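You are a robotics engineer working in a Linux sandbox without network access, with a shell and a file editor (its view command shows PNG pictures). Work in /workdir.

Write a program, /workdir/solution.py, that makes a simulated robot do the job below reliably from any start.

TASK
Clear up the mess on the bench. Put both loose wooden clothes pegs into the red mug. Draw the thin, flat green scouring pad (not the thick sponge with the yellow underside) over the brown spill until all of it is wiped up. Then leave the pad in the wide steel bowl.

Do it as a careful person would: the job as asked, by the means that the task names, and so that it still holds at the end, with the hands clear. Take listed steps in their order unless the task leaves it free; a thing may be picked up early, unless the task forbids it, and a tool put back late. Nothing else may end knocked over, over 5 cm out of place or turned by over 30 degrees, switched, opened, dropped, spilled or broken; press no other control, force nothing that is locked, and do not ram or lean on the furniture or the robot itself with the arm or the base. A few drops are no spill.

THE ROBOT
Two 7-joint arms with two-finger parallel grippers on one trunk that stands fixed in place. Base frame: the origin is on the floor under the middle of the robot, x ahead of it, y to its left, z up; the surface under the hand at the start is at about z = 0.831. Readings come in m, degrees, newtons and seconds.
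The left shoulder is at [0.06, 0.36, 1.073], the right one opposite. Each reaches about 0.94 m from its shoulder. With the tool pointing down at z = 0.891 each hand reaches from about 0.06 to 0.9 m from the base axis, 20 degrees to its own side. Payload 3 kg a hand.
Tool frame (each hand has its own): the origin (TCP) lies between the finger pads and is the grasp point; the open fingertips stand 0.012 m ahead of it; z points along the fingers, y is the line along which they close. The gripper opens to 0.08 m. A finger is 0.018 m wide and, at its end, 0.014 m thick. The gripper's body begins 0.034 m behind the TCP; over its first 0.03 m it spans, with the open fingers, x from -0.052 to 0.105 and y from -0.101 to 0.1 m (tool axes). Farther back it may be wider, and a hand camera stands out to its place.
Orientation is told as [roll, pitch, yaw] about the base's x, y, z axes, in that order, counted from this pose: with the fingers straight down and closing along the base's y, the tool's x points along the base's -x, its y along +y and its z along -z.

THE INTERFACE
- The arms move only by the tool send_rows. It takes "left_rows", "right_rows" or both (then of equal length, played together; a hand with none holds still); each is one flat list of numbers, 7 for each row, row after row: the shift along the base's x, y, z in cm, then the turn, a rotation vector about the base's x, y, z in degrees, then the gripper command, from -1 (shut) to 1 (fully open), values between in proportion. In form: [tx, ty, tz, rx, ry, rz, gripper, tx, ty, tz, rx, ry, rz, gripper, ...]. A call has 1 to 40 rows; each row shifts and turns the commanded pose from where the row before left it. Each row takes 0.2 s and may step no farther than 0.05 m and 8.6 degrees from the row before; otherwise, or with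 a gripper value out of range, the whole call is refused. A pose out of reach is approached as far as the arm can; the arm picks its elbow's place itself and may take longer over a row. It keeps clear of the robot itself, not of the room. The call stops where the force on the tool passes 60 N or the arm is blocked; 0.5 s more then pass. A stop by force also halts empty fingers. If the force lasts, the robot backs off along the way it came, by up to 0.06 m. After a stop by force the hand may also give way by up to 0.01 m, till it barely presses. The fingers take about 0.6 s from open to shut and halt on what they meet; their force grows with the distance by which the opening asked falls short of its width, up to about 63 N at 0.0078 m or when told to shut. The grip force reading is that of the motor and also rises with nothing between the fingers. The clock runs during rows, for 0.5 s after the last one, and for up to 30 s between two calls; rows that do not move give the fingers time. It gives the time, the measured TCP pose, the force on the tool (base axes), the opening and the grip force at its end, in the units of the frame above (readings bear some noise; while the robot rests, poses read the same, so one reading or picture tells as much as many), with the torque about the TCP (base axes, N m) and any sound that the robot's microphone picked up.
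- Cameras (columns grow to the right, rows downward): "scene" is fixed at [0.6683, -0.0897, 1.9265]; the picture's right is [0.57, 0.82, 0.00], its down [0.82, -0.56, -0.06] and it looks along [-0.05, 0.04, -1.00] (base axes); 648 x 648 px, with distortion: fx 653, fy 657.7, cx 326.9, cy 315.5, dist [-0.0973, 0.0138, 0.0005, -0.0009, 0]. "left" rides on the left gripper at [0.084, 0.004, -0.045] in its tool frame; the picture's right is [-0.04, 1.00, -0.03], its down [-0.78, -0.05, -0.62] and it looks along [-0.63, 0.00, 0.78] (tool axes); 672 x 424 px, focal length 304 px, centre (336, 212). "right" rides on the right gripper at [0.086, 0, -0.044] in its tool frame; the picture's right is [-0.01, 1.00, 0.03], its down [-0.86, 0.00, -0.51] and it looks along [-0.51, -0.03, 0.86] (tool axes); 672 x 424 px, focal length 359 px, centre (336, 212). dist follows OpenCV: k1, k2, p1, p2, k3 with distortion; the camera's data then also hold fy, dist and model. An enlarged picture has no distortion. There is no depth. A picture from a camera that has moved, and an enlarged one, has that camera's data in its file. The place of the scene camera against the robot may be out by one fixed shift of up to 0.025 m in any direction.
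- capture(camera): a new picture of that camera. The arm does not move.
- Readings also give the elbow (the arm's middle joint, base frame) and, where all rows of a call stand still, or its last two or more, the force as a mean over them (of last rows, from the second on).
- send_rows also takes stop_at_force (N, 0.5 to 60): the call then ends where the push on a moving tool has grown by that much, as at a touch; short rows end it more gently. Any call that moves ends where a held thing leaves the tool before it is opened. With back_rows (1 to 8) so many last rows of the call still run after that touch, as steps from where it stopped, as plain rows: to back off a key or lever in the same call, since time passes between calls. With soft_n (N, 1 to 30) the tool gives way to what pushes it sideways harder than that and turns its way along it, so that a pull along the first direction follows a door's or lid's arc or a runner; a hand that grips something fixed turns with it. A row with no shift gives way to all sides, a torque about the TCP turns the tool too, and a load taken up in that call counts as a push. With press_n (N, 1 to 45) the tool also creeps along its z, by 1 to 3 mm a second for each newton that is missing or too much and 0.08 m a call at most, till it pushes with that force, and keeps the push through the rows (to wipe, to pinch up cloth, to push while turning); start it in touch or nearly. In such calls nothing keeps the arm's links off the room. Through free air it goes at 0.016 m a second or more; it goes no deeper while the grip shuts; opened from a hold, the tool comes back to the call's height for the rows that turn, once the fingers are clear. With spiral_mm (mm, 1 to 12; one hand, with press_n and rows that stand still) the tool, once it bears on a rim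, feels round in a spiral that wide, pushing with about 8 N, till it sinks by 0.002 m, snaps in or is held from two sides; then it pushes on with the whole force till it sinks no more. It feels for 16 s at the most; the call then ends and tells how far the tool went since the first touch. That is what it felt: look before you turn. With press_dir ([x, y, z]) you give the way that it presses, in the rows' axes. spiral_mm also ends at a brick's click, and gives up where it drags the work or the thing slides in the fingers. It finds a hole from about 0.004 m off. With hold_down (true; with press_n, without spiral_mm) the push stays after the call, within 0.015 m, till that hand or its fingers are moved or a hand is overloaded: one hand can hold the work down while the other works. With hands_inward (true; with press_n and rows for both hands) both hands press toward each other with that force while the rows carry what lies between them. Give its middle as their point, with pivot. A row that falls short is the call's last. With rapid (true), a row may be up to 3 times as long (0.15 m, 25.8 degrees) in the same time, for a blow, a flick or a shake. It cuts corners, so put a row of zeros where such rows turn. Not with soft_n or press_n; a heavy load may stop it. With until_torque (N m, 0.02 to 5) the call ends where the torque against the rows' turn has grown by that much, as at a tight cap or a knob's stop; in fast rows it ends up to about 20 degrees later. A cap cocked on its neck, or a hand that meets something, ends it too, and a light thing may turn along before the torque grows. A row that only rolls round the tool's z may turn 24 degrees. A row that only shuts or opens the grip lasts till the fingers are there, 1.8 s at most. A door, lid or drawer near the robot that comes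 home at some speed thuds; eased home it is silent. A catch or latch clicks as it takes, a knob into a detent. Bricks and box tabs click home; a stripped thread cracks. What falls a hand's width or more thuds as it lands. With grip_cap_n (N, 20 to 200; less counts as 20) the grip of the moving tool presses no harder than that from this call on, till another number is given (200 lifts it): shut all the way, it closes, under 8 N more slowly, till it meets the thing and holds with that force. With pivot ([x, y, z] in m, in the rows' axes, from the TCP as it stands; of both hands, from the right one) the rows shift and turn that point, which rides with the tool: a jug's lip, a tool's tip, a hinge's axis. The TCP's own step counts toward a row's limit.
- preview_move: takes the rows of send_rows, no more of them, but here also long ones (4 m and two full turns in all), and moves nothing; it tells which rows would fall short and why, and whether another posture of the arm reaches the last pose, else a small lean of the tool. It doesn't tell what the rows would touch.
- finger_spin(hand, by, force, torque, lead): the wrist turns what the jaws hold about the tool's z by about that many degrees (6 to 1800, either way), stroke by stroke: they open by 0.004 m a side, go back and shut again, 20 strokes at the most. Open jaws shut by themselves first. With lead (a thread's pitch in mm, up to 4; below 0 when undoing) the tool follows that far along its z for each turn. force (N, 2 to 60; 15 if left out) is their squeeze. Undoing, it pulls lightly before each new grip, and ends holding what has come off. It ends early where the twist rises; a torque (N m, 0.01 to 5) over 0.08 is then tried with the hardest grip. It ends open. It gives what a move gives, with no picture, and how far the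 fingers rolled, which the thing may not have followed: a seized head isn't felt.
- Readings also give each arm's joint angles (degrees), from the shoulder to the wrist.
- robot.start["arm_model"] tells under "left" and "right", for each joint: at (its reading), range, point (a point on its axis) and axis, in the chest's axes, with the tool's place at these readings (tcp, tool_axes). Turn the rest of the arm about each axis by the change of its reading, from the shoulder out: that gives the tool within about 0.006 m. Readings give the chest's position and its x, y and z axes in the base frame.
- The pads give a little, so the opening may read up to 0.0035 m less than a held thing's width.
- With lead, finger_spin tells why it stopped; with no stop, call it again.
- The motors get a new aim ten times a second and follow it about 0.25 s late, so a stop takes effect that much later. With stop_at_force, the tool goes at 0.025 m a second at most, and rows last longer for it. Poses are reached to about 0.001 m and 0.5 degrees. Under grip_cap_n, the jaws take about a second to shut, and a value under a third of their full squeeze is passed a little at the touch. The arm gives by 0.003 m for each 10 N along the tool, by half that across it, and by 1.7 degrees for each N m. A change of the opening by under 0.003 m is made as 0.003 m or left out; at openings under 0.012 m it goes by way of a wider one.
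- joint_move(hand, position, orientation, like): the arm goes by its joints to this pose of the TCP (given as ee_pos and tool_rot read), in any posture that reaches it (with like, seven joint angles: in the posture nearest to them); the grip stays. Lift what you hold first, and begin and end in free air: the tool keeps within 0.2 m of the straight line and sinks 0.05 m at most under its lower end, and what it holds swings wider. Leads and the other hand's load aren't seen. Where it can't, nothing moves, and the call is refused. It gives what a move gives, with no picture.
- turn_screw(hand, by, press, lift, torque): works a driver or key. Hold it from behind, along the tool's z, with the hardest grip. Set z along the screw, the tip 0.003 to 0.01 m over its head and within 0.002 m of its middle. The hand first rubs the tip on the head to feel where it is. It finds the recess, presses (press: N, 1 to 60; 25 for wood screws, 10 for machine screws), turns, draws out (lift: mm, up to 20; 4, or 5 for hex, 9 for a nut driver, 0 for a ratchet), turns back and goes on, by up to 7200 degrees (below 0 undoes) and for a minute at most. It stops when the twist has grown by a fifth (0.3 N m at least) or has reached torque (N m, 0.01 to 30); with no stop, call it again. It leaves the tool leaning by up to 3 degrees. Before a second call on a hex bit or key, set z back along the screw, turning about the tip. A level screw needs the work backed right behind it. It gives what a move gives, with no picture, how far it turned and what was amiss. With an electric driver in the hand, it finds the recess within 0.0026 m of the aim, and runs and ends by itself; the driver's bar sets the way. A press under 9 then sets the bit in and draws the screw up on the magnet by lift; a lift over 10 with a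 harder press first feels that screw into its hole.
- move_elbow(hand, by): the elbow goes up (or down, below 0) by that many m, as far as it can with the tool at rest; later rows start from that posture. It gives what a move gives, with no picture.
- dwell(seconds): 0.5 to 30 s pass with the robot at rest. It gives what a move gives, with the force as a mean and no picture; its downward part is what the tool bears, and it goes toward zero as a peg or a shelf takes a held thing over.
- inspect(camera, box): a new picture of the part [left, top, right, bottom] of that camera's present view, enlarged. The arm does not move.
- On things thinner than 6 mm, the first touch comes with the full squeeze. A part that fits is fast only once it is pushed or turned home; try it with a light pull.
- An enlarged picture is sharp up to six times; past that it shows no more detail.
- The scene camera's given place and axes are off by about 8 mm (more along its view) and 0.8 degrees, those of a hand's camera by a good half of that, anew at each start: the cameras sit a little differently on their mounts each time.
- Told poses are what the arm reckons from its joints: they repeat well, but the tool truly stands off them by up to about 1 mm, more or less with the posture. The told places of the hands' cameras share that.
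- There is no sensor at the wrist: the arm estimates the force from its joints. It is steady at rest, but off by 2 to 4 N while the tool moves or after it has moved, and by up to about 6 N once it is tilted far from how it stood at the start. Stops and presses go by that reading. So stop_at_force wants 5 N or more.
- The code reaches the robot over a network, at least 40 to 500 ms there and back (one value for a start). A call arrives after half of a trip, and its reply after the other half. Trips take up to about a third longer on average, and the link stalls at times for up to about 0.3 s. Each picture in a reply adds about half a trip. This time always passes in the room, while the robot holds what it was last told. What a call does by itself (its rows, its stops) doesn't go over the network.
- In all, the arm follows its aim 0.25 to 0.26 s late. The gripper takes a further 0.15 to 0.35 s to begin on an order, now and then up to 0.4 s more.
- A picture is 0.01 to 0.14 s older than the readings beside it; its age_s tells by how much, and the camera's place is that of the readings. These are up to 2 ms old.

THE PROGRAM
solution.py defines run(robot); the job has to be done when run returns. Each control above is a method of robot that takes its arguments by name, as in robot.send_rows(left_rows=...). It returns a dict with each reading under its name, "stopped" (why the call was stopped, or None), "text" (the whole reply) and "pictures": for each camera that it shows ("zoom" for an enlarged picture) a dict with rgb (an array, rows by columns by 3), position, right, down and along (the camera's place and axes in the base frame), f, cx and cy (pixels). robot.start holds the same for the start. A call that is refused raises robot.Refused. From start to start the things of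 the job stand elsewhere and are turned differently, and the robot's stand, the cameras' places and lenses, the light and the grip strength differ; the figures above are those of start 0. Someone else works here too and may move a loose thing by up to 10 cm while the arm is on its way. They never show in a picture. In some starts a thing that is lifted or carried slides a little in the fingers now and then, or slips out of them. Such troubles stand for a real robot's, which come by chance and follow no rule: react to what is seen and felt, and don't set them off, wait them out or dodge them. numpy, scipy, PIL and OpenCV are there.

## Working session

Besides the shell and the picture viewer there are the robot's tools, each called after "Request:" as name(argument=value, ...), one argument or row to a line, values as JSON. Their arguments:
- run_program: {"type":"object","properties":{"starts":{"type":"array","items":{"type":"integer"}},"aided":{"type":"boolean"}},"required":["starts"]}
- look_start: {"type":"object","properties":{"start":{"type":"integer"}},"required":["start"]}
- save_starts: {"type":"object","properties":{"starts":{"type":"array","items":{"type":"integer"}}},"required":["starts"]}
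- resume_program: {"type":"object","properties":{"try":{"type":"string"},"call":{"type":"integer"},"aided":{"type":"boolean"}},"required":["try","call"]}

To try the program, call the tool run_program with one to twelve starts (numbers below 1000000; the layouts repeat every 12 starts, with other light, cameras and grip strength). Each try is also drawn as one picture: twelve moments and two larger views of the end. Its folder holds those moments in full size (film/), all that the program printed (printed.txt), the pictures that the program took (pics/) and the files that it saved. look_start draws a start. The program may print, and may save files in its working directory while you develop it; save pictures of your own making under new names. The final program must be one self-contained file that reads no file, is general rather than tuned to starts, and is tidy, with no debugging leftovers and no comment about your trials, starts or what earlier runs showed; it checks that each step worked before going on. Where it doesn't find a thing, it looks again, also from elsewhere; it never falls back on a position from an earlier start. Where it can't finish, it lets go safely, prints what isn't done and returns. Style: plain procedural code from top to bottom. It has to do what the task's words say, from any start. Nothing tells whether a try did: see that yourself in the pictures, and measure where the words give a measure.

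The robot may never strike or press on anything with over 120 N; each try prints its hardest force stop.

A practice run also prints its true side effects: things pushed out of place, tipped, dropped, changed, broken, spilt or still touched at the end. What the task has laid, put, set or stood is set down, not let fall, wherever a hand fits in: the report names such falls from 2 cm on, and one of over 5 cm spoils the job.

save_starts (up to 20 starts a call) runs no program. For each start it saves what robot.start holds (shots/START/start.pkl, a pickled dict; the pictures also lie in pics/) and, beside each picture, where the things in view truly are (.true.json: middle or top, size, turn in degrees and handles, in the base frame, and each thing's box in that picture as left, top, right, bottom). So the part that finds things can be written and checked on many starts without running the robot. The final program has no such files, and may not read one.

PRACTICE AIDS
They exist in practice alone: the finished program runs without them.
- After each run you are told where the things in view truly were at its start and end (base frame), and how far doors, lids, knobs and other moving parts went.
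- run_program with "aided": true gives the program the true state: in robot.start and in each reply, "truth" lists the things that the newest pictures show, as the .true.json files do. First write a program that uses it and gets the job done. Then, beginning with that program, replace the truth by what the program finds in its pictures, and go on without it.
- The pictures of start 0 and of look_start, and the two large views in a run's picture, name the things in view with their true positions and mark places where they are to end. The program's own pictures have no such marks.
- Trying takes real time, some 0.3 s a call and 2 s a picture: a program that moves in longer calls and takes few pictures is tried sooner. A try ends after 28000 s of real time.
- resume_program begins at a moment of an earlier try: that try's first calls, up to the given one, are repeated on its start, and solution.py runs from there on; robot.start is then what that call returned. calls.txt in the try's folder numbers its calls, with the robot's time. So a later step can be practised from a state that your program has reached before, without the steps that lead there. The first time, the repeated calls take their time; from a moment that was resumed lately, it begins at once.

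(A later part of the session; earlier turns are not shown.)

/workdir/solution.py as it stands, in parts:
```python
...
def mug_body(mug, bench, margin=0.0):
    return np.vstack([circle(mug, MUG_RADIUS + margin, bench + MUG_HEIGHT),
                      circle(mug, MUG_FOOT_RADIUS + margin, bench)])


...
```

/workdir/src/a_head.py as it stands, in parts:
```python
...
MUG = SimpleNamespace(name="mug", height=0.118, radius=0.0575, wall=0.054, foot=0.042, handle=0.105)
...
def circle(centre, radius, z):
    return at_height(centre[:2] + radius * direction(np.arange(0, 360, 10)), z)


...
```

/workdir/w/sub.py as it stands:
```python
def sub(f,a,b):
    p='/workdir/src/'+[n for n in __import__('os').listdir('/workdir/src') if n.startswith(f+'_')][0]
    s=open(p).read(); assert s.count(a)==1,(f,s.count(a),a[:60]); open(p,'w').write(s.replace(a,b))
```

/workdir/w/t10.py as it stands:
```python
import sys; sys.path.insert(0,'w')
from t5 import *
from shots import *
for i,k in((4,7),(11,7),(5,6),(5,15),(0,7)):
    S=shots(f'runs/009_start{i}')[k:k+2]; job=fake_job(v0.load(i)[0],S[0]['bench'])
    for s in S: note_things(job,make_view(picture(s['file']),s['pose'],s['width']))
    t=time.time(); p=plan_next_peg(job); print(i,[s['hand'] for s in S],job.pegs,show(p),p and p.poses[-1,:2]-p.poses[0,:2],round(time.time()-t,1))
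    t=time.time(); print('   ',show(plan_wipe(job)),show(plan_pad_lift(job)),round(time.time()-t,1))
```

```bash
cd /workdir && python - <<'E'
import sys; sys.path.insert(0,'/workdir/w')
from sub import sub
sub('b','''def hidden_by(view, bench, vessel, place):
    """The cells of the bench that a vessel hides from the camera."""
    ray = np.vstack([circle(place, vessel.radius, bench + vessel.height),
                     circle(place, vessel.foot, bench)]) - view["position"]
''','''def body_of(vessel, place, bench, margin=0.0):
    return np.vstack([circle(place, vessel.radius + margin, bench + vessel.height),
                      circle(place, vessel.foot + margin, bench)])


def hidden_by(view, bench, vessel, place):
    """The cells of the bench that a vessel hides from the camera."""
    ray = body_of(vessel, place, bench) - view["position"]
''')
sub('b','mug_body(mug, bench, 0.006)','body_of(MUG, mug, bench, 0.006)')
E
python w/t10.py; python w/t7.py | grep -v "handle\|spill" 2>&1 | cut -c1-120
```

```text
4 ['left', 'right'] [array([  0.928,   0.093, -31.911])] grip left c=9.95 o=0.054 off=-0.018 turn=18 pitch=32 yaw=-194>-194 [0. 0.] 2.1
    drag left c=1.22 o=0.040 off=-0.020 turn=30 pitch=-17 yaw=-40>-10 grip right c=0.99 o=0.080 off=0.000 turn=-90 pitch=0 yaw=20>20 0.3
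11 ['left', 'right'] [array([ 0.516,  0.265, 36.411])] mug left c=5.17 o=0.046 off=-0.027 turn=30 pitch=0 yaw=30>30 [ 0.06  -0.104] 2.4
    drag left c=1.20 o=0.040 off=-0.020 turn=-75 pitch=-9 yaw=-46>-61 grip right c=0.38 o=0.080 off=0.000 turn=-90 pitch=0 yaw=-61>-61 0.3
5 ['left', 'right'] [array([ 0.826, -0.109, 89.69 ])] grip right c=5.79 o=0.061 off=0.000 turn=27 pitch=-17 yaw=-63>-63 [0. 0.] 2.2
    drag right c=9.90 o=0.040 off=-0.050 turn=15 pitch=30 yaw=127>202 grip right c=0.09 o=0.080 off=0.000 turn=-90 pitch=0 yaw=22>22 0.3
5 ['left', 'right'] [] None None 0.0
    drag right c=7.18 o=0.040 off=-0.050 turn=0 pitch=30 yaw=118>193 grip right c=0.11 o=0.080 off=0.000 turn=-90 pitch=0 yaw=28>28 0.3
0 ['left', 'right'] [array([  0.745,   0.045, -51.277])] grip left c=0.95 o=0.046 off=0.000 turn=-0 pitch=9 yaw=-51>-51 [0. 0.] 0.0
    drag right c=0.96 o=0.040 off=-0.020 turn=15 pitch=-9 yaw=-4>41 grip right c=0.37 o=0.080 off=0.000 turn=-90 pitch=0 yaw=71>71 0.3
s5 pad off [  0.69   -0.023 -68.629] [  0.676  -0.007 -68.85 ]
s11 left FALSE [ 0.778  0.272 82.698]
257
```

```bash
cd /workdir && wc -l src/*.py && cat src/a_head.py src/b_see.py
```

```text
  154 src/a_head.py
  221 src/b_see.py
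  123 src/c_move.py
  128 src/d_look.py
  220 src/e_plan.py
  216 src/f_job.py
 1062 total
"""Put the pegs into the mug, wipe up the spill with the pad, leave the pad in the bowl.

Lengths are in metres, angles in degrees, all in the base frame. A pose of a hand is
[x, y, z, roll, pitch, yaw]; the place of a flat thing is [x, y, heading of its long side].
"""
from itertools import product
from types import SimpleNamespace

import cv2
import numpy as np
from scipy import ndimage
from scipy.spatial.transform import Rotation

# The things, by their rough sizes.
PEG_COUNT = 2
PEG_SIZE = np.array([0.072, 0.018, 0.010])
PAD_SIZE = np.array([0.146, 0.096, 0.008])
MUG = SimpleNamespace(name="mug", height=0.118, radius=0.0575, wall=0.054, foot=0.042, handle=0.105)
BOWL = SimpleNamespace(name="bowl", height=0.093, radius=0.131, wall=0.121, foot=0.09, handle=0.0)
CLUTTER_HEIGHT = 0.04
TOLD_BENCH_HEIGHT = 0.831  # serves only until the bench has been touched

# The robot.
HANDS = ("left", "right")
TOOL_DOWN = np.diag([-1.0, 1.0, -1.0])
FULL_OPENING = 0.08
FINGERTIP = 0.012
WRIST_BACK, WRIST_SIDE, ARM_LENGTH = 0.207, 0.088, 0.719
TWIST_LIMIT = 148
TRAVEL_HEIGHT = 0.18
# Balls (x, y, z in the tool frame, radius) that fill the shut fingers, and the body, camera and wrist.
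FINGER_BALLS = np.array([(0, side * y, z, radius) for side in (-1, 1)
                         for y, z, radius in ((0.007, 0.001, 0.011), (0.012, -0.022, 0.015))])
HAND_BALLS = np.array(
    [(x, y, z, 0.012) for x in (-0.02, 0.02) for y in np.linspace(-0.091, 0.091, 9) for z in (-0.046, -0.09)]
    + [(x, y, z, 0.012) for x in (-0.043, 0.05, 0.075, 0.1) for y in (-0.013, 0.013) for z in (-0.046, -0.075)]
    + [(0, 0, z, 0.06) for z in (-0.16, -0.21, -0.25)])

# How the work is done.
LOOKOUTS = np.array([  # poses of the left hand, z counted from the bench; the right hand's are their mirror
    (0.43, 0.30, 0.47, 0, -4, 0), (0.56, 0.08, 0.40, 0, 0, 0), (0.76, 0.26, 0.35, 0, 4, -170),
    (0.54, 0.48, 0.40, 0, 0, -20), (0.36, 0.14, 0.34, 0, 0, 0)])
PEG_GRIP_FORCE, WALL_GRIP_FORCE, DRAG_FORCE, PINCH_FORCE = 50, 20, 8, 17
WIPE_OPENING, WIPE_OVERLAP = 0.04, 0.02
PAD_HANG = 0.058  # from the TCP down to the ends of the pinched pad

# Top view of the bench: rows run along x, columns along y.
CELL = 0.002
CORNER = np.array([0.36, -0.64])
GRID = np.stack(np.meshgrid(np.arange(380), np.arange(640), indexing="ij"), -1) * CELL + CORNER
NOWHERE = np.zeros(GRID.shape[:2], bool)


# ---------------------------------------------------------------- geometry

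def direction(heading):
    heading = np.radians(heading)
    return np.stack([np.cos(heading), np.sin(heading)], -1)


def heading_of(vector):
    return np.degrees(np.arctan2(vector[..., 1], vector[..., 0]))


def wrapped(angle, period=360):
    return (angle + period / 2) % period - period / 2


def distance(a, b):
    return np.linalg.norm(a[..., :2] - b[..., :2], axis=-1)


def from_place(place, local):
    """Base x, y of points that are given along and across a place."""
    return (place[..., :2] + local[..., :1] * direction(place[..., 2])
            + local[..., 1:2] * direction(place[..., 2] + 90))


def to_place(place, points):
    """Points, told along and across a place."""
    return (points[..., :2] - place[:2]) @ direction(place[2] + np.array([0, 90])).T


def at_height(points, z):
    return np.concatenate([points[..., :2], np.full_like(points[..., :1], z)], -1)


def circle(centre, radius, z):
    return at_height(centre[:2] + radius * direction(np.arange(0, 360, 10)), z)


def cell_of(points):
    index = np.rint((points[..., :2] - CORNER) / CELL).astype(int)
    return index[..., 0].clip(0, GRID.shape[0] - 1), index[..., 1].clip(0, GRID.shape[1] - 1)


def footprint(place, size, margin=0.0):
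    return (np.abs(to_place(place, GRID)) < size[:2] / 2 + margin).all(-1)


def reshaped(mask, operation, radius):
    """A mask of the top view after an OpenCV morphological operation with a disc."""
    width = 2 * round(radius / CELL) + 1
    disc = cv2.getStructuringElement(cv2.MORPH_ELLIPSE, (width, width))
    return cv2.morphologyEx(mask.astype(np.uint8), operation, disc) > 0


def patches(mask, least_area):
    labels, _ = ndimage.label(mask)
    areas = np.bincount(labels.ravel()) * CELL ** 2
    return [labels == i for i in np.flatnonzero(areas >= least_area) if i]


def without_specks(mask, least_area):
    return np.any([np.zeros_like(mask), *patches(mask, least_area)], 0)


def area(mask):
    return mask.sum() * CELL ** 2


def gap_map(mask):
    """Distance of each cell from a mask, negative inside it."""
    outside, inside = (cv2.distanceTransform(m.astype(np.uint8), cv2.DIST_L2, 5) for m in (~mask, mask))
    return np.minimum(outside - inside, 500) * CELL


def hull_mask(shape, pixels):
    mask = np.zeros(shape[:2], np.uint8)
    cv2.fillConvexPoly(mask, cv2.convexHull(np.rint(pixels.clip(-9999, 9999)).astype(np.int32)), 1)
    return mask > 0


def tool_axes(poses):
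    """Matrices whose columns are the tool's x, y and z."""
    turns = Rotation.from_euler("xyz", poses[..., 3:].reshape(-1, 3), degrees=True)
    return turns.as_matrix().reshape(*poses.shape[:-1], 3, 3) @ TOOL_DOWN


def raised(poses, z):
    poses = np.array(poses, float)
    poses[..., 2] = z
    return poses


def in_steps(poses, step):
    """A path through the poses, in steps no longer than this and turns to match."""
    path = [poses[0]]
    for start, end in zip(poses, poses[1:]):
        length = max(np.linalg.norm(end[:3] - start[:3]), np.linalg.norm(end[3:] - start[3:]) / 200)
        path.extend(np.linspace(start, end, max(1, int(np.ceil(length / step - 1e-6))) + 1)[1:])


# ---------------------------------------------------------------- finding things in a picture

def pixels_of(view, points):
    ray = points - view["position"]
    depth = np.maximum(ray @ view["along"], 1e-3)
    return np.stack([view["cx"] + view["f"] * (ray @ view["right"]) / depth,
                     view["cy"] + view["f"] * (ray @ view["down"]) / depth], -1)


def tones_of(rgb):
    """Log red/green, log green/blue and log brightness, each counted from the grey bench."""
    level = np.log(cv2.GaussianBlur(rgb.astype(np.float32), (0, 0), 0.8) + 6)
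    tones = np.dstack([level[..., 0] - level[..., 1], level[..., 1] - level[..., 2], level.mean(-1)])
    lit = tones[tones[..., 2] > min(np.log(60), np.median(tones[..., 2]))]
    counts, reds, greens = np.histogram2d(lit[:, 0], lit[:, 1], 60, [(-0.3, 0.3)] * 2)
    i, j = np.unravel_index(ndimage.gaussian_filter(counts, 1).argmax(), counts.shape)
    off_peak = np.hypot(lit[:, 0] - reds[i] - 0.005, lit[:, 1] - greens[j] - 0.005)
    return tones - np.median(lit[off_peak < off_peak.min() + 0.04], 0)


def make_view(picture, pose, opening):
    """A hand's picture with its tones and the pixels that the fingers leave free."""
    view = dict(picture, tones=tones_of(picture["rgb"]))
    view["free"] = np.ones(picture["rgb"].shape[:2], np.uint8)
    outline = [(-0.003, 0.016), (0.018, 0.016), (0.04, -0.03), (-0.003, -0.03)]
    for side in (-1, 1):
        finger = np.array([(x, side * (opening / 2 + y), z) for x in (-0.014, 0.014) for y, z in outline])
        view["free"][hull_mask(view["free"].shape, pixels_of(view, pose[:3] + finger @ tool_axes(pose).T))] = 0
    return view


def top_view(view, z):
    """The three tones as they lie on the level z, and the cells that are seen steeply enough."""
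    pixels = pixels_of(view, at_height(GRID, z)).astype(np.float32)
    tones = cv2.remap(view["tones"], pixels, None, cv2.INTER_LINEAR, borderMode=cv2.BORDER_REPLICATE)
    steep = distance(GRID, view["position"]) < 1.7 * (view["position"][2] - z)
    seen = steep & (cv2.remap(view["free"], pixels, None, cv2.INTER_NEAREST) > 0)
    return tones, np.pad(seen[4:-4, 4:-4], 4)


def is_red(tones):
    return (tones[..., 0] > 0.4) & (tones[..., 1] < 0.6 * tones[..., 0])


def is_green(tones):
    green, yellow = -tones[..., 0], tones[..., 1]
    return (green + yellow > 0.2) & (yellow > 0.25 * green) & (green > 0.4 * yellow)


def is_brown(tones, least=0.15):
    """Dark parts need more colour, since the shade below the bench is brownish too."""
    red, yellow, light = np.moveaxis(tones, -1, 0)
    coloured = red + yellow > least + 0.4 * np.maximum(-0.2 - light, 0)
    return coloured & (yellow > 0.25 * red) & (red > 0.27 * yellow) & (light > -0.9)


def body_of(vessel, place, bench, margin=0.0):
    return np.vstack([circle(place, vessel.radius + margin, bench + vessel.height),
                      circle(place, vessel.foot + margin, bench)])


def hidden_by(view, bench, vessel, place):
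    """The cells of the bench that a vessel hides from the camera."""
    ray = body_of(vessel, place, bench) - view["position"]
    spots = view["position"] + ray * (bench - view["position"][2]) / np.minimum(ray[:, 2:], -1e-3)
    return hull_mask(GRID.shape, ((spots[:, :2] - CORNER) / CELL)[:, ::-1])


def find_rim(shade, seen, radius, contrast):
    """For each cell, the share of a circle round it, of about this radius, that runs along an edge."""
    along_x, along_y = np.gradient(cv2.GaussianBlur(shade, (0, 0), 1.0))
    strength = np.hypot(along_x, along_y) + 1e-6
    weight = np.minimum(strength / contrast, 1) * reshaped(seen, cv2.MORPH_ERODE, 0.006) / strength ** 2
    edges = ((along_x ** 2 - along_y ** 2) * weight, 2 * along_x * along_y * weight)
    reach = int(1.1 * radius / CELL) + 3
    x, y = np.mgrid[-reach:reach + 1, -reach:reach + 1]
    twice = 2 * np.arctan2(y, x)
    scores = []
    for size in np.arange(0.93, 1.075, CELL / radius) * radius / CELL:
        ring = np.exp(-(np.hypot(x, y) - size) ** 2 / 2)
        ring /= ring.sum()
        scores.append(cv2.filter2D(edges[0], -1, ring * np.cos(twice), borderType=cv2.BORDER_CONSTANT)
                      + cv2.filter2D(edges[1], -1, ring * np.sin(twice), borderType=cv2.BORDER_CONSTANT))
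    return np.max(scores, 0)


def find_mug(view, bench):
    """The middle of the mug's mouth, and a score."""
    tones, seen = top_view(view, bench + MUG.height)
    width = int(1.5 * MUG.radius / CELL)
    red_share = cv2.blur((is_red(tones) & seen).astype(np.float32), (width, width))
    score = find_rim(np.minimum(tones[..., 0], 0.7), seen, MUG.radius, 0.15) * (red_share > 0.3)
    return GRID.reshape(-1, 2)[score.argmax()], score.max()


def find_bowl(view, bench):
    """The middle of the bowl's rim, and a score."""
    tones, seen = top_view(view, bench + 0.92 * BOWL.height)
    score = find_rim(tones[..., 2], seen, BOWL.radius, 0.05)
    return GRID.reshape(-1, 2)[score.argmax()], score.max()


def find_handle(view, mug, bench):
    """The heading of the mug's handle: that in which its bow best falls on red."""
    bow = np.array([(0.7, 0.85), (0.85, 0.82), (0.93, 0.72), (0.93, 0.55), (0.85, 0.4), (0.7, 0.3)])
    headings = np.arange(0, 360, 4)
    points = at_height(mug[:2] + direction(headings)[:, None] * bow[:, :1] * MUG.handle, bench)
    points[..., 2] += bow[:, 1] * MUG.height
    red = cv2.dilate(is_red(view["tones"]).astype(np.float32), np.ones((7, 7)))
    red[hull_mask(red.shape, pixels_of(view, body_of(MUG, mug, bench, 0.006)))] = 0.7
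    score = cv2.remap(red, pixels_of(view, points).astype(np.float32), None, cv2.INTER_LINEAR, borderValue=0.7).sum(1)
    return headings[ndimage.gaussian_filter1d(score, 1.5, mode="wrap").argmax()]


def find_pad(view, bench, hidden):
    """The place of the green rectangle that is nearest to the pad in size, and a score."""
    tones, seen = top_view(view, bench + PAD_SIZE[2] / 2)
    seen &= ~hidden
    green = reshaped(is_green(tones) & seen, cv2.MORPH_OPEN, 0.004)
    best = (None, 0.0)
    for patch in patches(green, 0.5 * PAD_SIZE[0] * PAD_SIZE[1]):
        middle, sides, heading = cv2.minAreaRect((GRID[patch] * 1000).astype(np.float32))
        place = np.array([*np.divide(middle, 1000), wrapped(heading + 90 * (sides[0] < sides[1]), 180)])
        ideal = footprint(place, PAD_SIZE, 0.002)
        patch = ndimage.binary_fill_holes(patch)
        score = ((ideal & patch).sum() + 0.4 * (ideal & ~seen).sum()) / (ideal | patch).sum()
        if score > best[1]:
            best = (place, score)
    return best


def find_spill(view, bench, hidden):
    """The cells of the largest roundish patch of even brown."""
    tones, seen = top_view(view, bench)
    brown = is_brown(tones) & seen & ~hidden
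    best = np.zeros_like(brown)
    for patch in patches(reshaped(brown, cv2.MORPH_OPEN, 0.022), 0.002):
        even = np.abs(tones - np.median(tones[patch], 0)).max(-1) < 0.1
        narrow, wide = np.sqrt(np.linalg.eigvalsh(np.cov(GRID[patch].T)))
        if even[patch].mean() > 0.6 and wide < 1.7 * narrow and area(best) < area(patch & even) < 0.03:
            core = reshaped(even & brown & reshaped(patch, cv2.MORPH_DILATE, 0.02), cv2.MORPH_OPEN, 0.004)
            best = reshaped(core, cv2.MORPH_DILATE, 0.004) & brown
    return best


def find_bars(mask):
    """Places of the bars in a mask that have a peg's size."""
    offsets = np.stack(np.mgrid[-28:29, -28:29], -1) * CELL
    headings = np.arange(0, 180, 10)
    templates = []
    for heading in headings:
        local = np.abs(to_place(np.array([0, 0, heading]), offsets))
        bar = (local < (0.031, 0.005)).all(-1)
        sides = (local < (0.031, 0.024)).all(-1) & (local[..., 1] > 0.017)
        ends = (local < (0.054, 0.008)).all(-1) & (local[..., 0] > 0.045)
        templates.append(bar / bar.sum() - 0.7 * sides / sides.sum() - 0.5 * ends / ends.sum())
    bars = []
    for patch in patches(mask, 0.0005):
        window = ndimage.find_objects(patch.astype(int))[0]
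        part, cells = patch[window].astype(np.float32), GRID[window]
        for _ in range(PEG_COUNT):
            scores = np.array([cv2.filter2D(part, -1, t, borderType=cv2.BORDER_CONSTANT) for t in templates])
            k, i, j = np.unravel_index(scores.argmax(), scores.shape)
            if scores.max() < 0.6:
                break
            place = np.array([*cells[i, j], headings[k]])
            for _ in range(3):
                own = (np.abs(to_place(place, cells)) < (0.044, 0.014)).all(-1) & (part > 0)
                place[2] = wrapped(heading_of(np.linalg.eigh(np.cov(cells[own].T))[1][:, 1]), 180)
                place[:2] = from_place(place, np.percentile(to_place(place, cells[own]), (2, 98), 0).mean(0))
            bars.append(place)
            part[own] = 0
    return bars


def find_pegs(view, bench, hidden):
    """Places of the bars that are wholly in view, lie alone on free ground and are of pale wood with dark gaps."""
    tones, seen = top_view(view, bench + 0.7 * PEG_SIZE[2])
    seen &= ~hidden
    wood = is_brown(tones) & seen
    ground = seen & (is_green(tones) | (np.hypot(tones[..., 0], tones[..., 1]) < 0.1) & (tones[..., 2] > -0.6))
    pegs = []
    for place in find_bars(reshaped(wood, cv2.MORPH_CLOSE, 0.004)):
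        beyond = (np.abs(to_place(place, GRID)) - PEG_SIZE[:2] / 2).max(-1)
        beside, around = (beyond > 0.005) & (beyond < 0.011), (beyond > 0.012) & (beyond < 0.03)
        in_view = seen[beyond < 0.002].mean() > 0.93 and seen[beside].mean() > 0.8
        if not in_view or wood[beside].mean() > 0.17 or ground[around].mean() < 0.25:
            continue
        own = tones[(beyond < 0.006) & wood]
        red, yellow, _ = np.median(own, 0)
        pale = np.percentile(own[:, 2], 85) > np.median(tones[around & ground, 2]) - 0.12
        if 0.09 < red < 0.28 and 0.235 < red + yellow < 0.6 and pale and own[:, 2].std() > 0.07:
            pegs.append(place)
    return pegs


def find_bare_bench(view, bench):
    """The cells that show nothing but bench."""
    tones, seen = top_view(view, bench)
    smooth = cv2.GaussianBlur(tones, (0, 0), 1.2)
    edge = np.hypot(*np.gradient(cv2.medianBlur(smooth[..., 2].copy(), 5))) > 0.04
    marked = (edge | (np.hypot(smooth[..., 0], smooth[..., 1]) > 0.055)) & seen
    covered = without_specks(reshaped(marked, cv2.MORPH_CLOSE, 0.002), 0.0005)
    plain = reshaped(seen & ~covered & (smooth[..., 2] > -0.8), cv2.MORPH_OPEN, 0.006)
    return without_specks(plain, 0.008) | (plain & (np.abs(smooth[..., 2]) < 0.2))


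def wood_in_mug(view, bench, mug):
    """The area of wood that shows on the mug's floor."""
    tones, seen = top_view(view, bench + PEG_SIZE[2])
    wood = (tones[..., 1] - 0.3 * tones[..., 0] > 0.05) & (tones[..., 0] > 0.05) & (tones[..., 0] < 0.55)
    return area(without_specks(wood & seen & (distance(GRID, mug) < MUG.foot), 0.0001))


def green_between_fingers(view, pose):
    """Whether the pad hangs in the hand."""
    spots = np.array([(x, y, 0.02) for x in (0, 0.015, 0.03) for y in (-0.008, 0, 0.008)])
    pixels = pixels_of(view, pose[:3] + spots @ tool_axes(pose).T).astype(np.float32)
    return is_green(cv2.remap(view["tones"], pixels[None], None, cv2.INTER_LINEAR)).mean() > 0.4
```

```bash
cd /workdir && cat src/c_move.py src/d_look.py
```

```text
# ---------------------------------------------------------------- moving the arms

def new_job(robot):
    """What the program knows: the arms' build, the newest readings and the things found so far."""
    job = SimpleNamespace(robot=robot, reading=robot.start, shoulder={}, twist_middle={}, opening={},
                          force_bias=0.0, bench=TOLD_BENCH_HEIGHT, top=NOWHERE, clear=NOWHERE, span=np.inf,
                          mug=None, bowl=None, pad=None, spill=NOWHERE, pegs=[], homes={}, failures=[])
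    for hand in HANDS:
        model = robot.start["arm_model"][hand]
        job.shoulder[hand] = np.dot(model["point"][1], robot.start["chest axes"]) + robot.start["chest position"]
        job.twist_middle[hand] = -np.mean(model["range"][6]) * np.dot(model["axis"][6], model["tool_axes"][2])
        job.opening[hand] = FULL_OPENING
    return job


def outward(job, hand, points):
    return heading_of(points[..., :2] - job.shoulder[hand][:2])


def twist_of(job, hand, poses):
    """How far the last joint stands from the middle of its range."""
    return poses[..., 5] - outward(job, hand, poses) - job.twist_middle[hand]


def wrist_of(job, hand, poses):
    """Where the forearm ends, and how much of the arm's length is then to spare."""
    along = tool_axes(poses)[..., 2]
    back = poses[..., :3] - WRIST_BACK * along
    side = np.cross(np.cross(along, job.shoulder[hand] - back), along)
    wrist = back + WRIST_SIDE * side / np.linalg.norm(side, axis=-1, keepdims=True)
    return wrist, ARM_LENGTH - np.linalg.norm(wrist - job.shoulder[hand], axis=-1)


def within_reach(job, hand, poses):
    """The poses, drawn toward the shoulder where the arm is too short for them."""
    poses = np.array(poses, float)
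    for _ in range(3):
        lacking = np.maximum(0.005 - wrist_of(job, hand, poses)[1], 0)
        poses[..., :2] -= lacking[..., None] * direction(outward(job, hand, poses))
    return poses


def pose_of(job, hand):
    pose = np.array([*job.reading[hand + "_ee_pos"], *job.reading[hand + "_tool_rot"]], float)
    twist = twist_of(job, hand, pose)
    pose[5] += wrapped(twist) - twist
    return pose


def upright_pose(job, hand, point, height, yaw):
    """The fingers straight down over a point, turned as nearly to this yaw as the wrist easily goes."""
    pose = np.array([point[0], point[1], job.bench + height, 0, 0, yaw])
    twist = twist_of(job, hand, pose)
    pose[5] += np.clip(twist, 15 - TWIST_LIMIT, TWIST_LIMIT - 15) - twist
    return pose


def send(job, hand, steps, openings, **options):
    """Play shifts and turns with these openings. Gives why the hand was stopped, or None."""
    grips = np.broadcast_to(openings, len(steps)) * 2 / FULL_OPENING - 1
    rows = np.column_stack([steps[:, :3] * 100, steps[:, 3:], grips.clip(-1, 1)])
    for first in range(0, len(rows), 40):
        job.reading = job.robot.send_rows(**{hand + "_rows": rows[first:first + 40].ravel().tolist()}, **options)
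        if job.reading["stopped"]:
            break
    return job.reading["stopped"]


def follow(job, hand, poses, step=0.04, **options):
    path = in_steps(np.vstack([pose_of(job, hand), poses]), step)
    axes = tool_axes(path)
    turns = Rotation.from_matrix(axes[1:] @ axes[:-1].transpose(0, 2, 1)).as_rotvec(degrees=True)
    return send(job, hand, np.hstack([np.diff(path[:, :3], axis=0), turns]), job.opening[hand], **options)


def set_grip(job, hand, opening, rows=1, **options):
    job.opening[hand] = opening
    send(job, hand, np.zeros((rows, 6)), opening, **options)


def fly(job, hand, pose):
    """Go to a pose in free air; a hand that is low goes straight up first."""
    here = pose_of(job, hand)
    way = in_steps([here, raised(here, max(here[2], job.bench + TRAVEL_HEIGHT)), pose], 0.035)
    follow(job, hand, within_reach(job, hand, way[1:]))


def go_to_lookout(job, hand, lookout):
    side = np.sign(job.shoulder[hand][1])
    pose = lookout * (1, side, 1, side, 1, side) + (0, 0, job.bench, 0, 0, 0)
    if np.linalg.norm(pose_of(job, hand)[:3] - pose[:3]) > 0.02:
        fly(job, hand, pose)


def travel(job, hand, pose):
    """Fly to a pose, with the other hand out of the way."""
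    other = HANDS[1 - HANDS.index(hand)]
    if pose_of(job, other)[2] < job.bench + 0.42:
        go_to_lookout(job, other, LOOKOUTS[0])
    if distance(pose_of(job, other), pose) < 0.28:
        go_to_lookout(job, other, LOOKOUTS[0] + (-0.07, 0.25, 0, 0, 0, 0))
    fly(job, hand, pose)


def withdraw(job):
    for hand in sorted(HANDS, key=lambda hand: pose_of(job, hand)[2]):
        go_to_lookout(job, hand, LOOKOUTS[0])


def lower(job, hand, pose, beyond=0.0):
    """Feel the way down to a pose, or so far beyond it. Gives how far above the pose the hand ends."""
    travel(job, hand, raised(pose, job.bench + TRAVEL_HEIGHT))
    follow(job, hand, within_reach(job, hand, raised(pose, job.bench + MUG.height + 0.035)), 0.02)
    if not follow(job, hand, raised(pose, pose[2] + 0.02), 0.005, stop_at_force=9):
        job.force_bias = float(np.clip(job.reading[hand + "_contact_force"][2], -4, 4))
        follow(job, hand, raised(pose, pose[2] - beyond), 0.003, stop_at_force=6)
    return pose_of(job, hand)[2] - pose[2]


def pressing(job, force):
    return dict(press_n=force + job.force_bias, press_dir=[0, 0, -1])


# ---------------------------------------------------------------- looking round

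def take_view(job, hand):
    picture = job.robot.capture(camera=hand)["pictures"][hand]
    return make_view(picture, pose_of(job, hand), job.reading[hand + "_width"])


def note_vessels(job, view):
    """Take the places of mug and bowl from a view. Gives those that it shows."""
    found = []
    middle, score = find_mug(view, job.bench)
    if score > 0.45:
        stayed = job.mug is not None and distance(job.mug, middle) < 0.02
        job.mug = np.array([*middle, job.mug[2] if stayed else find_handle(view, middle, job.bench)])
        found.append(MUG)
    middle, score = find_bowl(view, job.bench)
    if score > 0.52:
        job.bowl = np.array([*middle, 0])
        found.append(BOWL)
    return found


def note_things(job, view):
    """Bring what is known of the bench up to date; a nearer view overrules a farther one."""
    note_vessels(job, view)
    hidden = shade = NOWHERE
    for vessel, place in ((MUG, job.mug), (BOWL, job.bowl)):
        if place is not None:
            hidden = hidden | hidden_by(view, job.bench, vessel, place)
            shade = shade | (distance(GRID, place) < vessel.radius + 0.03)
    tones, seen = top_view(view, job.bench)
    span = np.linalg.norm(at_height(GRID, job.bench) - view["position"], axis=-1)
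    span[~reshaped(seen & ~hidden, cv2.MORPH_ERODE, 0.01)] = np.inf
    nearer = span < np.maximum(job.span, 0.33)
    job.span = np.minimum(job.span, span)

    bare = find_bare_bench(view, job.bench) & ~hidden
    for patch in patches(bare, 0.025):
        if np.median(tones[patch, 2]) > -0.35:
            job.top = hull_mask(GRID.shape, np.argwhere(job.top | patch)[:, ::-1])
    off_bench = gap_map(job.top)
    hidden = hidden | (off_bench > 0.05)

    pad, score = find_pad(view, job.bench, hidden)
    if score > 0.82:
        bare = bare | footprint(pad, PAD_SIZE, 0.012)
        if job.pad is None or nearer[cell_of(pad)]:
            job.pad = pad
    elif job.pad is not None and (bare & nearer)[footprint(job.pad, PAD_SIZE)].mean() > 0.3:
        job.pad = None

    spill = find_spill(view, job.bench, hidden | ~job.top)
    if not job.spill.any() or (spill & job.spill).any() and nearer[spill].all():
        job.spill = spill

    pegs = [peg for peg in find_pegs(view, job.bench, hidden | spill) if off_bench[cell_of(peg)] < 0.012
            and distance(peg, job.shoulder[nearest_hand(job, peg)]) < ARM_LENGTH + WRIST_BACK + 0.05]
    kept = [old for old in job.pegs if not nearer[footprint(old, PEG_SIZE)].all()
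            and not any(is_same_peg(old, peg) and nearer[cell_of(peg)] for peg in pegs)]
    job.pegs = kept + [peg for peg in pegs if not any(is_same_peg(old, peg) for old in kept)]
    job.clear = np.any([job.clear, bare, shade, reshaped(spill, cv2.MORPH_DILATE, 0.01),
                        *(footprint(peg, PEG_SIZE, 0.012) for peg in pegs)], 0)


def is_same_peg(a, b):
    return distance(a, b) < 0.04 and abs(wrapped(a[2] - b[2], 180)) < 20


def nearest_hand(job, point):
    return min(HANDS, key=lambda hand: distance(point, job.shoulder[hand]))


def survey(job, wanted=(), least=1):
    """Look the bench over afresh, from one lookout after another, until all that is wanted is found."""
    job.mug, job.bowl, job.pad, job.pegs, job.clear, job.span = None, None, None, [], NOWHERE, np.inf
    withdraw(job)
    for count, lookout in enumerate(LOOKOUTS, 1):
        for hand in HANDS:
            go_to_lookout(job, hand, lookout)
            note_things(job, take_view(job, hand))
            go_to_lookout(job, hand, LOOKOUTS[0])
        if count >= least and all(np.any(getattr(job, name)) for name in ("mug", "bowl", *wanted)):
            return True
    return False


def look_along(job, hand, pose, height=TRAVEL_HEIGHT, setback=0.04):
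    """A view of where a pose points, from this high up its line and set back toward the camera's side."""
    axes = tool_axes(pose)
    viewpoint = pose.copy()
    viewpoint[:3] += axes[:, 2] * (job.bench + height - pose[2]) / axes[2, 2] + axes[:, 0] * setback
    travel(job, hand, raised(viewpoint, job.bench + height))
    return take_view(job, hand)


def look_closely(job, point):
    hand = nearest_hand(job, point)
    pose = upright_pose(job, hand, point, 0, outward(job, hand, point))
    pose[4] = -5
    return look_along(job, hand, pose, 0.22, 0.05)


def come_over(job, planner):
    """Plan, look closely at the spot and plan again, until the thing is where the hand is."""
    plan = planner(job)
    for _ in range(3):
        if plan is None:
            break
        spot = np.array([*plan.place[:2], *plan.poses[0, 2:]])
        note_things(job, look_along(job, plan.hand, spot, max(TRAVEL_HEIGHT, spot[2] - job.bench + 0.13)))
        earlier, plan = plan, planner(job)
        if plan and plan.hand == earlier.hand and distance(plan.place, earlier.place) < 0.03:
            break
    return plan


def look_into(job, hand, vessel, setback):
    """Bring the hand over a vessel and make sure of where that stands. Gives the view, or None."""
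    for rise in (0, 0.1):
        pose = upright_pose(job, hand, getattr(job, vessel.name), 0, pose_of(job, hand)[5])
        view = look_along(job, hand, pose, vessel.height + 0.07 + 0.7 * vessel.radius + rise, setback + rise)
        if vessel in note_vessels(job, view):
            return view
        if job.reading["stopped"]:
            break
    return None
```

```bash
cd /workdir && cat src/e_plan.py; cat w/build.sh w/dev.py
```

```text
# ---------------------------------------------------------------- choosing how to take hold

def obstacles(job, moved=None):
    """Gap maps of what is on the bench, but for the thing that is to be moved."""
    along, across = np.moveaxis(to_place(job.mug, GRID), -1, 0)
    to_handle = np.hypot(along - along.clip(0, MUG.handle - 0.009), across) - 0.009
    to_mug = np.minimum(distance(GRID, job.mug) - MUG.radius, to_handle)
    things = [(peg, PEG_SIZE) for peg in job.pegs] + [(job.pad, PAD_SIZE)]
    flat = [footprint(place, size) for place, size in things if place is not None and place is not moved]
    return SimpleNamespace(mug=gap_map(NOWHERE) if moved is job.mug else to_mug,
                           bowl=gap_map(NOWHERE) if moved is job.bowl else distance(GRID, job.bowl) - BOWL.radius,
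                           clutter=gap_map(reshaped(job.top & ~job.clear, cv2.MORPH_OPEN, 0.008)),
                           flat=gap_map(np.any([NOWHERE, *flat], 0)), spill=gap_map(job.spill),
                           edge=gap_map(~job.top))


def shortfall(room, wanted):
    """A cost: 0 with the wanted room, 1 with none, and up to 4 for an overlap."""
    return np.clip(1 - room / wanted, 0, 2) ** 2


def crowding(job, hand, gaps, poses, openings):
    """For each run of poses, a cost for how near hand and forearm come to anything."""
    fingers = np.tile(FINGER_BALLS, (len(poses), 1, 1))
    fingers[..., 1] += np.sign(fingers[..., 1]) * openings[:, None] / 2
    balls = np.concatenate([fingers, np.tile(HAND_BALLS, (len(poses), 1, 1))], 1)
    points = poses[:, :, None, :3] + np.einsum("cnij,cbj->cnbi", tool_axes(poses), balls[..., :3])
    wrist = wrist_of(job, hand, poses)[0][:, :, None]
    forearm = wrist + (job.shoulder[hand] - wrist) * np.linspace(0, 0.3, 5)[:, None]
    points = np.concatenate([points, forearm], 2)
    radii = np.concatenate([balls[0, :, 3], np.full(5, 0.06)])
    cells, heights = cell_of(points), points[..., 2] - job.bench
    mug, bowl, clutter, flat, spill = (
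        (np.maximum(gap[cells], heights - top) - radii).min((1, 2))
        for gap, top in ((gaps.mug, MUG.height), (gaps.bowl, BOWL.height), (gaps.clutter, CLUTTER_HEIGHT),
                         (gaps.flat, PEG_SIZE[2]), (gaps.spill, 0.002)))
    tall = np.minimum(mug, bowl)
    return (np.where(tall < 0.007, np.inf, 5 * shortfall(tall, 0.035)) + 2 * shortfall(clutter, 0.02)
            + 2 * shortfall(flat, 0.008) + 0.5 * shortfall(spill, 0.006))


def best_plan(job, kind, gaps, routes, holds, height, route_costs=0.0, hand_costs=(0.0, 0.0)):
    """The cheapest hand, route and hold that the arm reaches and that keep clear, or None.

    A route is a run of places that the thing passes. A hold is: shift along the thing,
    yaw against it, pitch, opening and cost. The fingertips are this high above the bench.
    """
    if not len(routes):
        return None
    along, turn, pitch, opening, hold_costs = np.array(holds, float).T
    routes = np.array(routes, float)[:, None]
    poses = np.zeros((len(routes), len(holds), routes.shape[2], 6))
    poses[..., :2] = routes[..., :2] + along[:, None, None] * direction(routes[..., 2])
    poses[..., 2] = job.bench + height + (np.abs(direction(pitch)) @ (FINGERTIP, 0.007))[:, None]
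    poses[..., 4] = pitch[:, None]
    poses[..., 5] = routes[..., 2] + turn[:, None]
    poses = poses.reshape(-1, *poses.shape[2:])
    openings = np.tile(opening, len(routes))
    best = SimpleNamespace(cost=np.inf)
    for hand, hand_cost in zip(HANDS, hand_costs):
        twist = twist_of(job, hand, poses[:, :1])
        poses[..., 5] += wrapped(twist) - twist
        spare = wrist_of(job, hand, poses)[1].min(1)
        costs = (np.add.outer(np.broadcast_to(route_costs, len(routes)), hold_costs).ravel() + hand_cost
                 + 1.5 * shortfall(spare, 0.03) + np.abs(poses[:, 0, 5] - pose_of(job, hand)[5]) / 250)
        for failed in job.failures:
            if failed.kind == kind and distance(failed.place, routes[0, 0, 0]) < 0.02:
                costs += 1.5 + 2 * (np.abs(poses[:, 0] - failed.poses[0]) < (0.007, 0.007, 1, 1, 12, 14)).all(1)
        costs[(spare < 0.005) | (np.abs(twist_of(job, hand, poses)).max(1) > TWIST_LIMIT)] = np.inf
        for batch in np.array_split(np.argsort(costs), len(costs) // 200 + 1):
            if costs[batch[0]] >= best.cost:
                break
            totals = costs[batch] + crowding(job, hand, gaps, poses[batch], openings[batch])
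            i = batch[totals.argmin()]
            if totals.min() < best.cost:
                best = SimpleNamespace(kind=kind, cost=totals.min(), hand=hand, poses=poses[i].copy(),
                                       opening=openings[i], place=routes[0, 0, 0])
    return best if best.cost < np.inf else None


def cheapest(plans):
    return min(filter(None, plans), key=lambda plan: plan.cost, default=None)


def reaches(job, hand, vessel):
    return wrist_of(job, hand, upright_pose(job, hand, getattr(job, vessel.name), vessel.height, 0))[1] > 0.015


def roomy_spot(job, gaps, radius):
    """A free spot of the bench that both hands reach, well away from mug and bowl."""
    farther = np.max([distance(GRID, job.shoulder[hand]) for hand in HANDS], 0)
    low = np.min([gaps.clutter, gaps.flat, gaps.spill, gaps.edge], 0)
    cost = (shortfall(np.minimum(gaps.mug, gaps.bowl), 0.2) + 3 * shortfall(low, radius + 0.03)
            + shortfall(ARM_LENGTH + WRIST_SIDE - farther, 0.06))
    return GRID.reshape(-1, 2)[cost.argmin()]


def outline_of(size):
    return np.array(list(product(np.linspace(-0.5, 0.5, 7), np.linspace(-0.5, 0.5, 5)))) * size[:2]


def route_cost(gaps, route, outline, dry=True):
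    """A cost for turning a thing on this route and for what its outline comes near."""
    cells = cell_of(from_place(route[1:, None], outline))
    room = np.min([gaps.mug[cells] + 0.01, gaps.bowl[cells] + 0.02, gaps.clutter[cells], gaps.flat[cells],
                   gaps.edge[cells] + 0.005, *[gaps.spill[cells]] * dry], (0, 2))
    cost = shortfall(room, 0.015)
    return cost.max() + 2 * cost.mean() + (np.ptp(route[:, 2]) / 90) ** 2


def short_routes(place):
    return [np.linspace(place, place + (*length * direction(heading), 0), 4)
            for length, heading in product((0.04, 0.08, 0.12), range(0, 360, 30))]


def plan_peg_grip(job, gaps, peg):
    holds = []
    for along, skew, flip, pitch in product((0, -0.009, 0.009, -0.018, 0.018), range(-36, 37, 9), (0, 180),
                                            (0, -9, -17, 9, 18, 26, 32, 37)):
        opening = (0.046 + 0.018 * abs(np.sin(np.radians(skew)))) / np.cos(np.radians(skew))
        cost = 1.5 * (along / 0.018) ** 2 + 2 * (skew / 36) ** 2 + 1.5 * (pitch / 34) ** 2
        holds += [(along, skew + flip, pitch, opening, cost), (along, skew + flip, pitch, opening - 0.01, cost + 0.7)]
    on_pad = job.pad is not None and footprint(job.pad, PAD_SIZE)[cell_of(peg)]
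    return best_plan(job, "grip", gaps, [[peg]], holds, PAD_SIZE[2] * on_pad,
                     hand_costs=[0 if reaches(job, hand, MUG) else 3 for hand in HANDS])


def plan_pinch(job, gaps, pad):
    holds = [(0, turn, 0, FULL_OPENING, 0) for turn in (-90, 90)]
    return best_plan(job, "grip", gaps, [[pad]], holds, PAD_SIZE[2],
                     hand_costs=[0 if reaches(job, hand, BOWL) else np.inf for hand in HANDS])


def plan_drag(job, place, size, opening, plan_grip):
    """Drag a flat thing under the fingertips to a place nearby where it can be gripped."""
    gaps = obstacles(job, place)
    routes, costs = [], []
    for route in short_routes(place):
        grip = gaps.edge[cell_of(route[-1])] > size[0] / 2 and plan_grip(job, gaps, route[-1])
        if grip:
            routes.append(route)
            costs.append(3.5 + grip.cost + route_cost(gaps, route, outline_of(size)) + 5 * distance(place, route[-1]))
    holds = [(share * size[0], turn, pitch, opening, 12 * share ** 2 + (pitch / 34) ** 2) for share, turn, pitch
             in product((0, -0.15, 0.15, -0.28, 0.28), range(0, 360, 15), (0, -9, -17, 14, 26, 36))]
    return best_plan(job, "drag", gaps, routes, holds, size[2], costs)


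def plan_slide(job, vessel, routes, costs):
    """Take a vessel by its wall, away from the handle, and slide it along the cheapest of these routes."""
    place = getattr(job, vessel.name)
    gaps = obstacles(job, place)
    outline = np.vstack([(vessel.foot + 0.005) * direction(np.arange(0, 360, 15)), (0.8 * vessel.handle, 0)])
    costs = [cost + route_cost(gaps, route, outline) for route, cost in zip(routes, costs)]
    for route in routes:
        way = heading_of(route[-1] - place)
        route[:, 2] = way + 180 * (vessel is MUG and abs(wrapped(way - place[2])) < 60)
    holds = [(vessel.wall, turn, 0, 0.046, 0) for turn in (-90, 90)]
    return best_plan(job, vessel.name, gaps, routes, holds, vessel.height - 0.02, costs)


def plan_room(job, peg):
    """Slide the vessel that stands too near a peg aside."""
    vessel = min((MUG, BOWL), key=lambda vessel: distance(peg, getattr(job, vessel.name)) - vessel.radius)
    place = getattr(job, vessel.name)
    routes, costs = [], []
    for route in short_routes(place):
        after = SimpleNamespace(**{**vars(job), vessel.name: route[-1]})
        gaps = obstacles(after, peg)
        grip = gaps.edge[cell_of(route[-1])] > vessel.radius + 0.01 and plan_peg_grip(after, gaps, peg)
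        if grip:
            routes.append(route)
            costs.append(3.5 + grip.cost + 10 * distance(place, route[-1]))
    return plan_slide(job, vessel, routes, costs)


def plan_next_peg(job):
    """The easiest grip on a peg, or a move that makes way for one."""
    grip = cheapest(plan_peg_grip(job, obstacles(job, peg), peg) for peg in job.pegs)
    if grip and grip.cost < 4.5:
        return grip
    return cheapest([grip, *(plan_drag(job, peg, PEG_SIZE, 0.0, plan_peg_grip) for peg in job.pegs),
                     *(plan_room(job, peg) for peg in job.pegs)])


def plan_pad_lift(job):
    """A pinch of the pad, or a move that makes way for one."""
    if job.pad is None:
        return None
    pinch = plan_pinch(job, obstacles(job, job.pad), job.pad)
    if pinch and pinch.cost < 3.5:
        return pinch
    return cheapest([pinch, plan_drag(job, job.pad, PAD_SIZE, WIPE_OPENING, plan_pinch)])


def wiping_route(job, heading, park):
    """The pad's places: out to the spill, twice round so that it passes over all of it, and off again."""
    frame = np.array([*park, heading])
    spill = to_place(frame, GRID[job.spill])
    away = np.where(spill.mean(0) < 0, -1, 1)
    cover = PAD_SIZE[:2] / 2 - WIPE_OVERLAP
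    far = (spill * away).max(0) - cover
    near = np.minimum((spill * away).min(0) + cover, far - 0.04)
    corners = np.array([near, (far[0], near[1]), far, (near[0], far[1])]) * away
    loop = at_height(from_place(frame, corners), heading)
    return np.vstack([np.linspace(job.pad, loop[0], 4)[:-1], loop, loop, np.linspace(loop[0], frame, 3)])


def plan_wipe(job):
    if job.pad is None:
        return None
    gaps = obstacles(job, job.pad)
    park = roomy_spot(job, gaps, PAD_SIZE[0] / 2)
    routes = [wiping_route(job, job.pad[2] + turn, park) for turn in range(-90, 91, 15)]
    costs = [route_cost(gaps, route, outline_of(PAD_SIZE), dry=False) for route in routes]
    holds = [(along, turn, pitch, WIPE_OPENING, (along / 0.035) ** 2 + 2 * (pitch / 34) ** 2) for along, turn, pitch
             in product((0, -0.02, 0.02, -0.035, 0.035, -0.05, 0.05), range(0, 360, 15), (0, -9, -17, 17, 30))
             if abs(along) + 0.035 * abs(np.sin(np.radians(turn))) < PAD_SIZE[0] / 2 - 0.012]
    return best_plan(job, "drag", gaps, routes, holds, PAD_SIZE[2], costs)


cd /workdir; cat src/[a-f]_*.py > solution.py; [ "$1" = final ] || cat $@ w/dev.py >> solution.py; python -c "import ast;ast.parse(open('solution.py').read())"; wc -l solution.py


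# ---- development log
import time as _time, traceback as _tb
_log=[]; _depth=[0]
def _fmt(x):
    if isinstance(x,SimpleNamespace):
        if hasattr(x,'robot'): return ''
        if hasattr(x,'poses'): return f'<{x.kind} {x.hand} c={x.cost:.2f} o={x.opening:.3f} off={to_place(x.place,x.poses[0])[0]:.3f} turn={wrapped(x.poses[0,5]-x.place[2],180):.0f} {_fmt(x.poses[0])}>'
        return getattr(x,'name','ns')
    if isinstance(x,dict): return 'view'
    if isinstance(x,np.ndarray):
        if x.dtype==bool and x.ndim==2: return f'mask({area(x)*1e4:.1f}cm2 {_fmt(GRID[x].mean(0)) if x.any() else ""})'
        return '['+' '.join(f'{v:.3f}' if abs(v)<1.5 else f'{v:.0f}' for v in x.ravel()[:6])+']'
    if isinstance(x,float): return f'{x:.4f}'
    if isinstance(x,(list,tuple)): return '('+','.join(_fmt(v) for v in x)+')'
    return str(x)
def _out(s):
    with open('log.txt','a') as f: f.write(' '*_depth[0]+s+'\n')
class _Robot:
    def __init__(s,r): s.r=r; s.n=0; s.start=r.start; s.Refused=r.Refused
    def __getattr__(s,name):
        def call(**k):
            s.n+=1; r=getattr(s.r,name)(**k)
            if name=='send_rows':
                h='left' if 'left_rows' in k else 'right'
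                _out(f"#{s.n} {h[0]} t={r['t']:.1f} n={len(k[h+'_rows'])//7} {_fmt(np.array(r[h+'_ee_pos']))} {r[h+'_tool_rot']} F{r[h+'_contact_force']} w={r[h+'_width']} g={r[h+'_grip_force']} j7={r[h+'_joint angles'][6]} {[a for a in k if 'rows' not in a] or ''} {'STOP '+r['stopped'] if r['stopped'] else ''}")
            else: _out(f'@{s.n} {name} {k}')
            return r
        return call
def _wrap(name):
    fn=globals()[name]
    def w(*a,**k):
        _depth[0]+=1
        try: r=fn(*a,**k)
        finally: _depth[0]-=1
        extra=''
        if name=='note_things': j=a[0]; extra=f' mug{_fmt(j.mug)} bowl{_fmt(j.bowl)} pad{_fmt(j.pad)} {_fmt(j.spill)} pegs{_fmt(j.pegs)}'
        if name=='spill_is_gone': extra=' '+_fmt(a[0].spill)
        _out(f'{name}({" ".join(_fmt(x) for x in a[1:] if not isinstance(x,(dict,SimpleNamespace)) and not callable(x))}) -> {_fmt(r)}{extra}')
        return r
    globals()[name]=w
for _n in 'note_things find_mug find_bowl find_pad survey plan_next_peg plan_peg_shift plan_pad_lift plan_pad_shift plan_wipe lower look_into slide rest_of_spill green_between_fingers touch_bench drag grip_peg lay_peg_down release_in_mug wood_in_mug clear_pegs spill_is_gone wipe_spill holds_pad pinch_pad pad_is_in_bowl stow_pad'.split():
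    if _n in globals(): _wrap(_n)
_run=run
def run(robot):
    try: _run(_Robot(robot))
    except Exception: _out(_tb.format_exc()); raise
```

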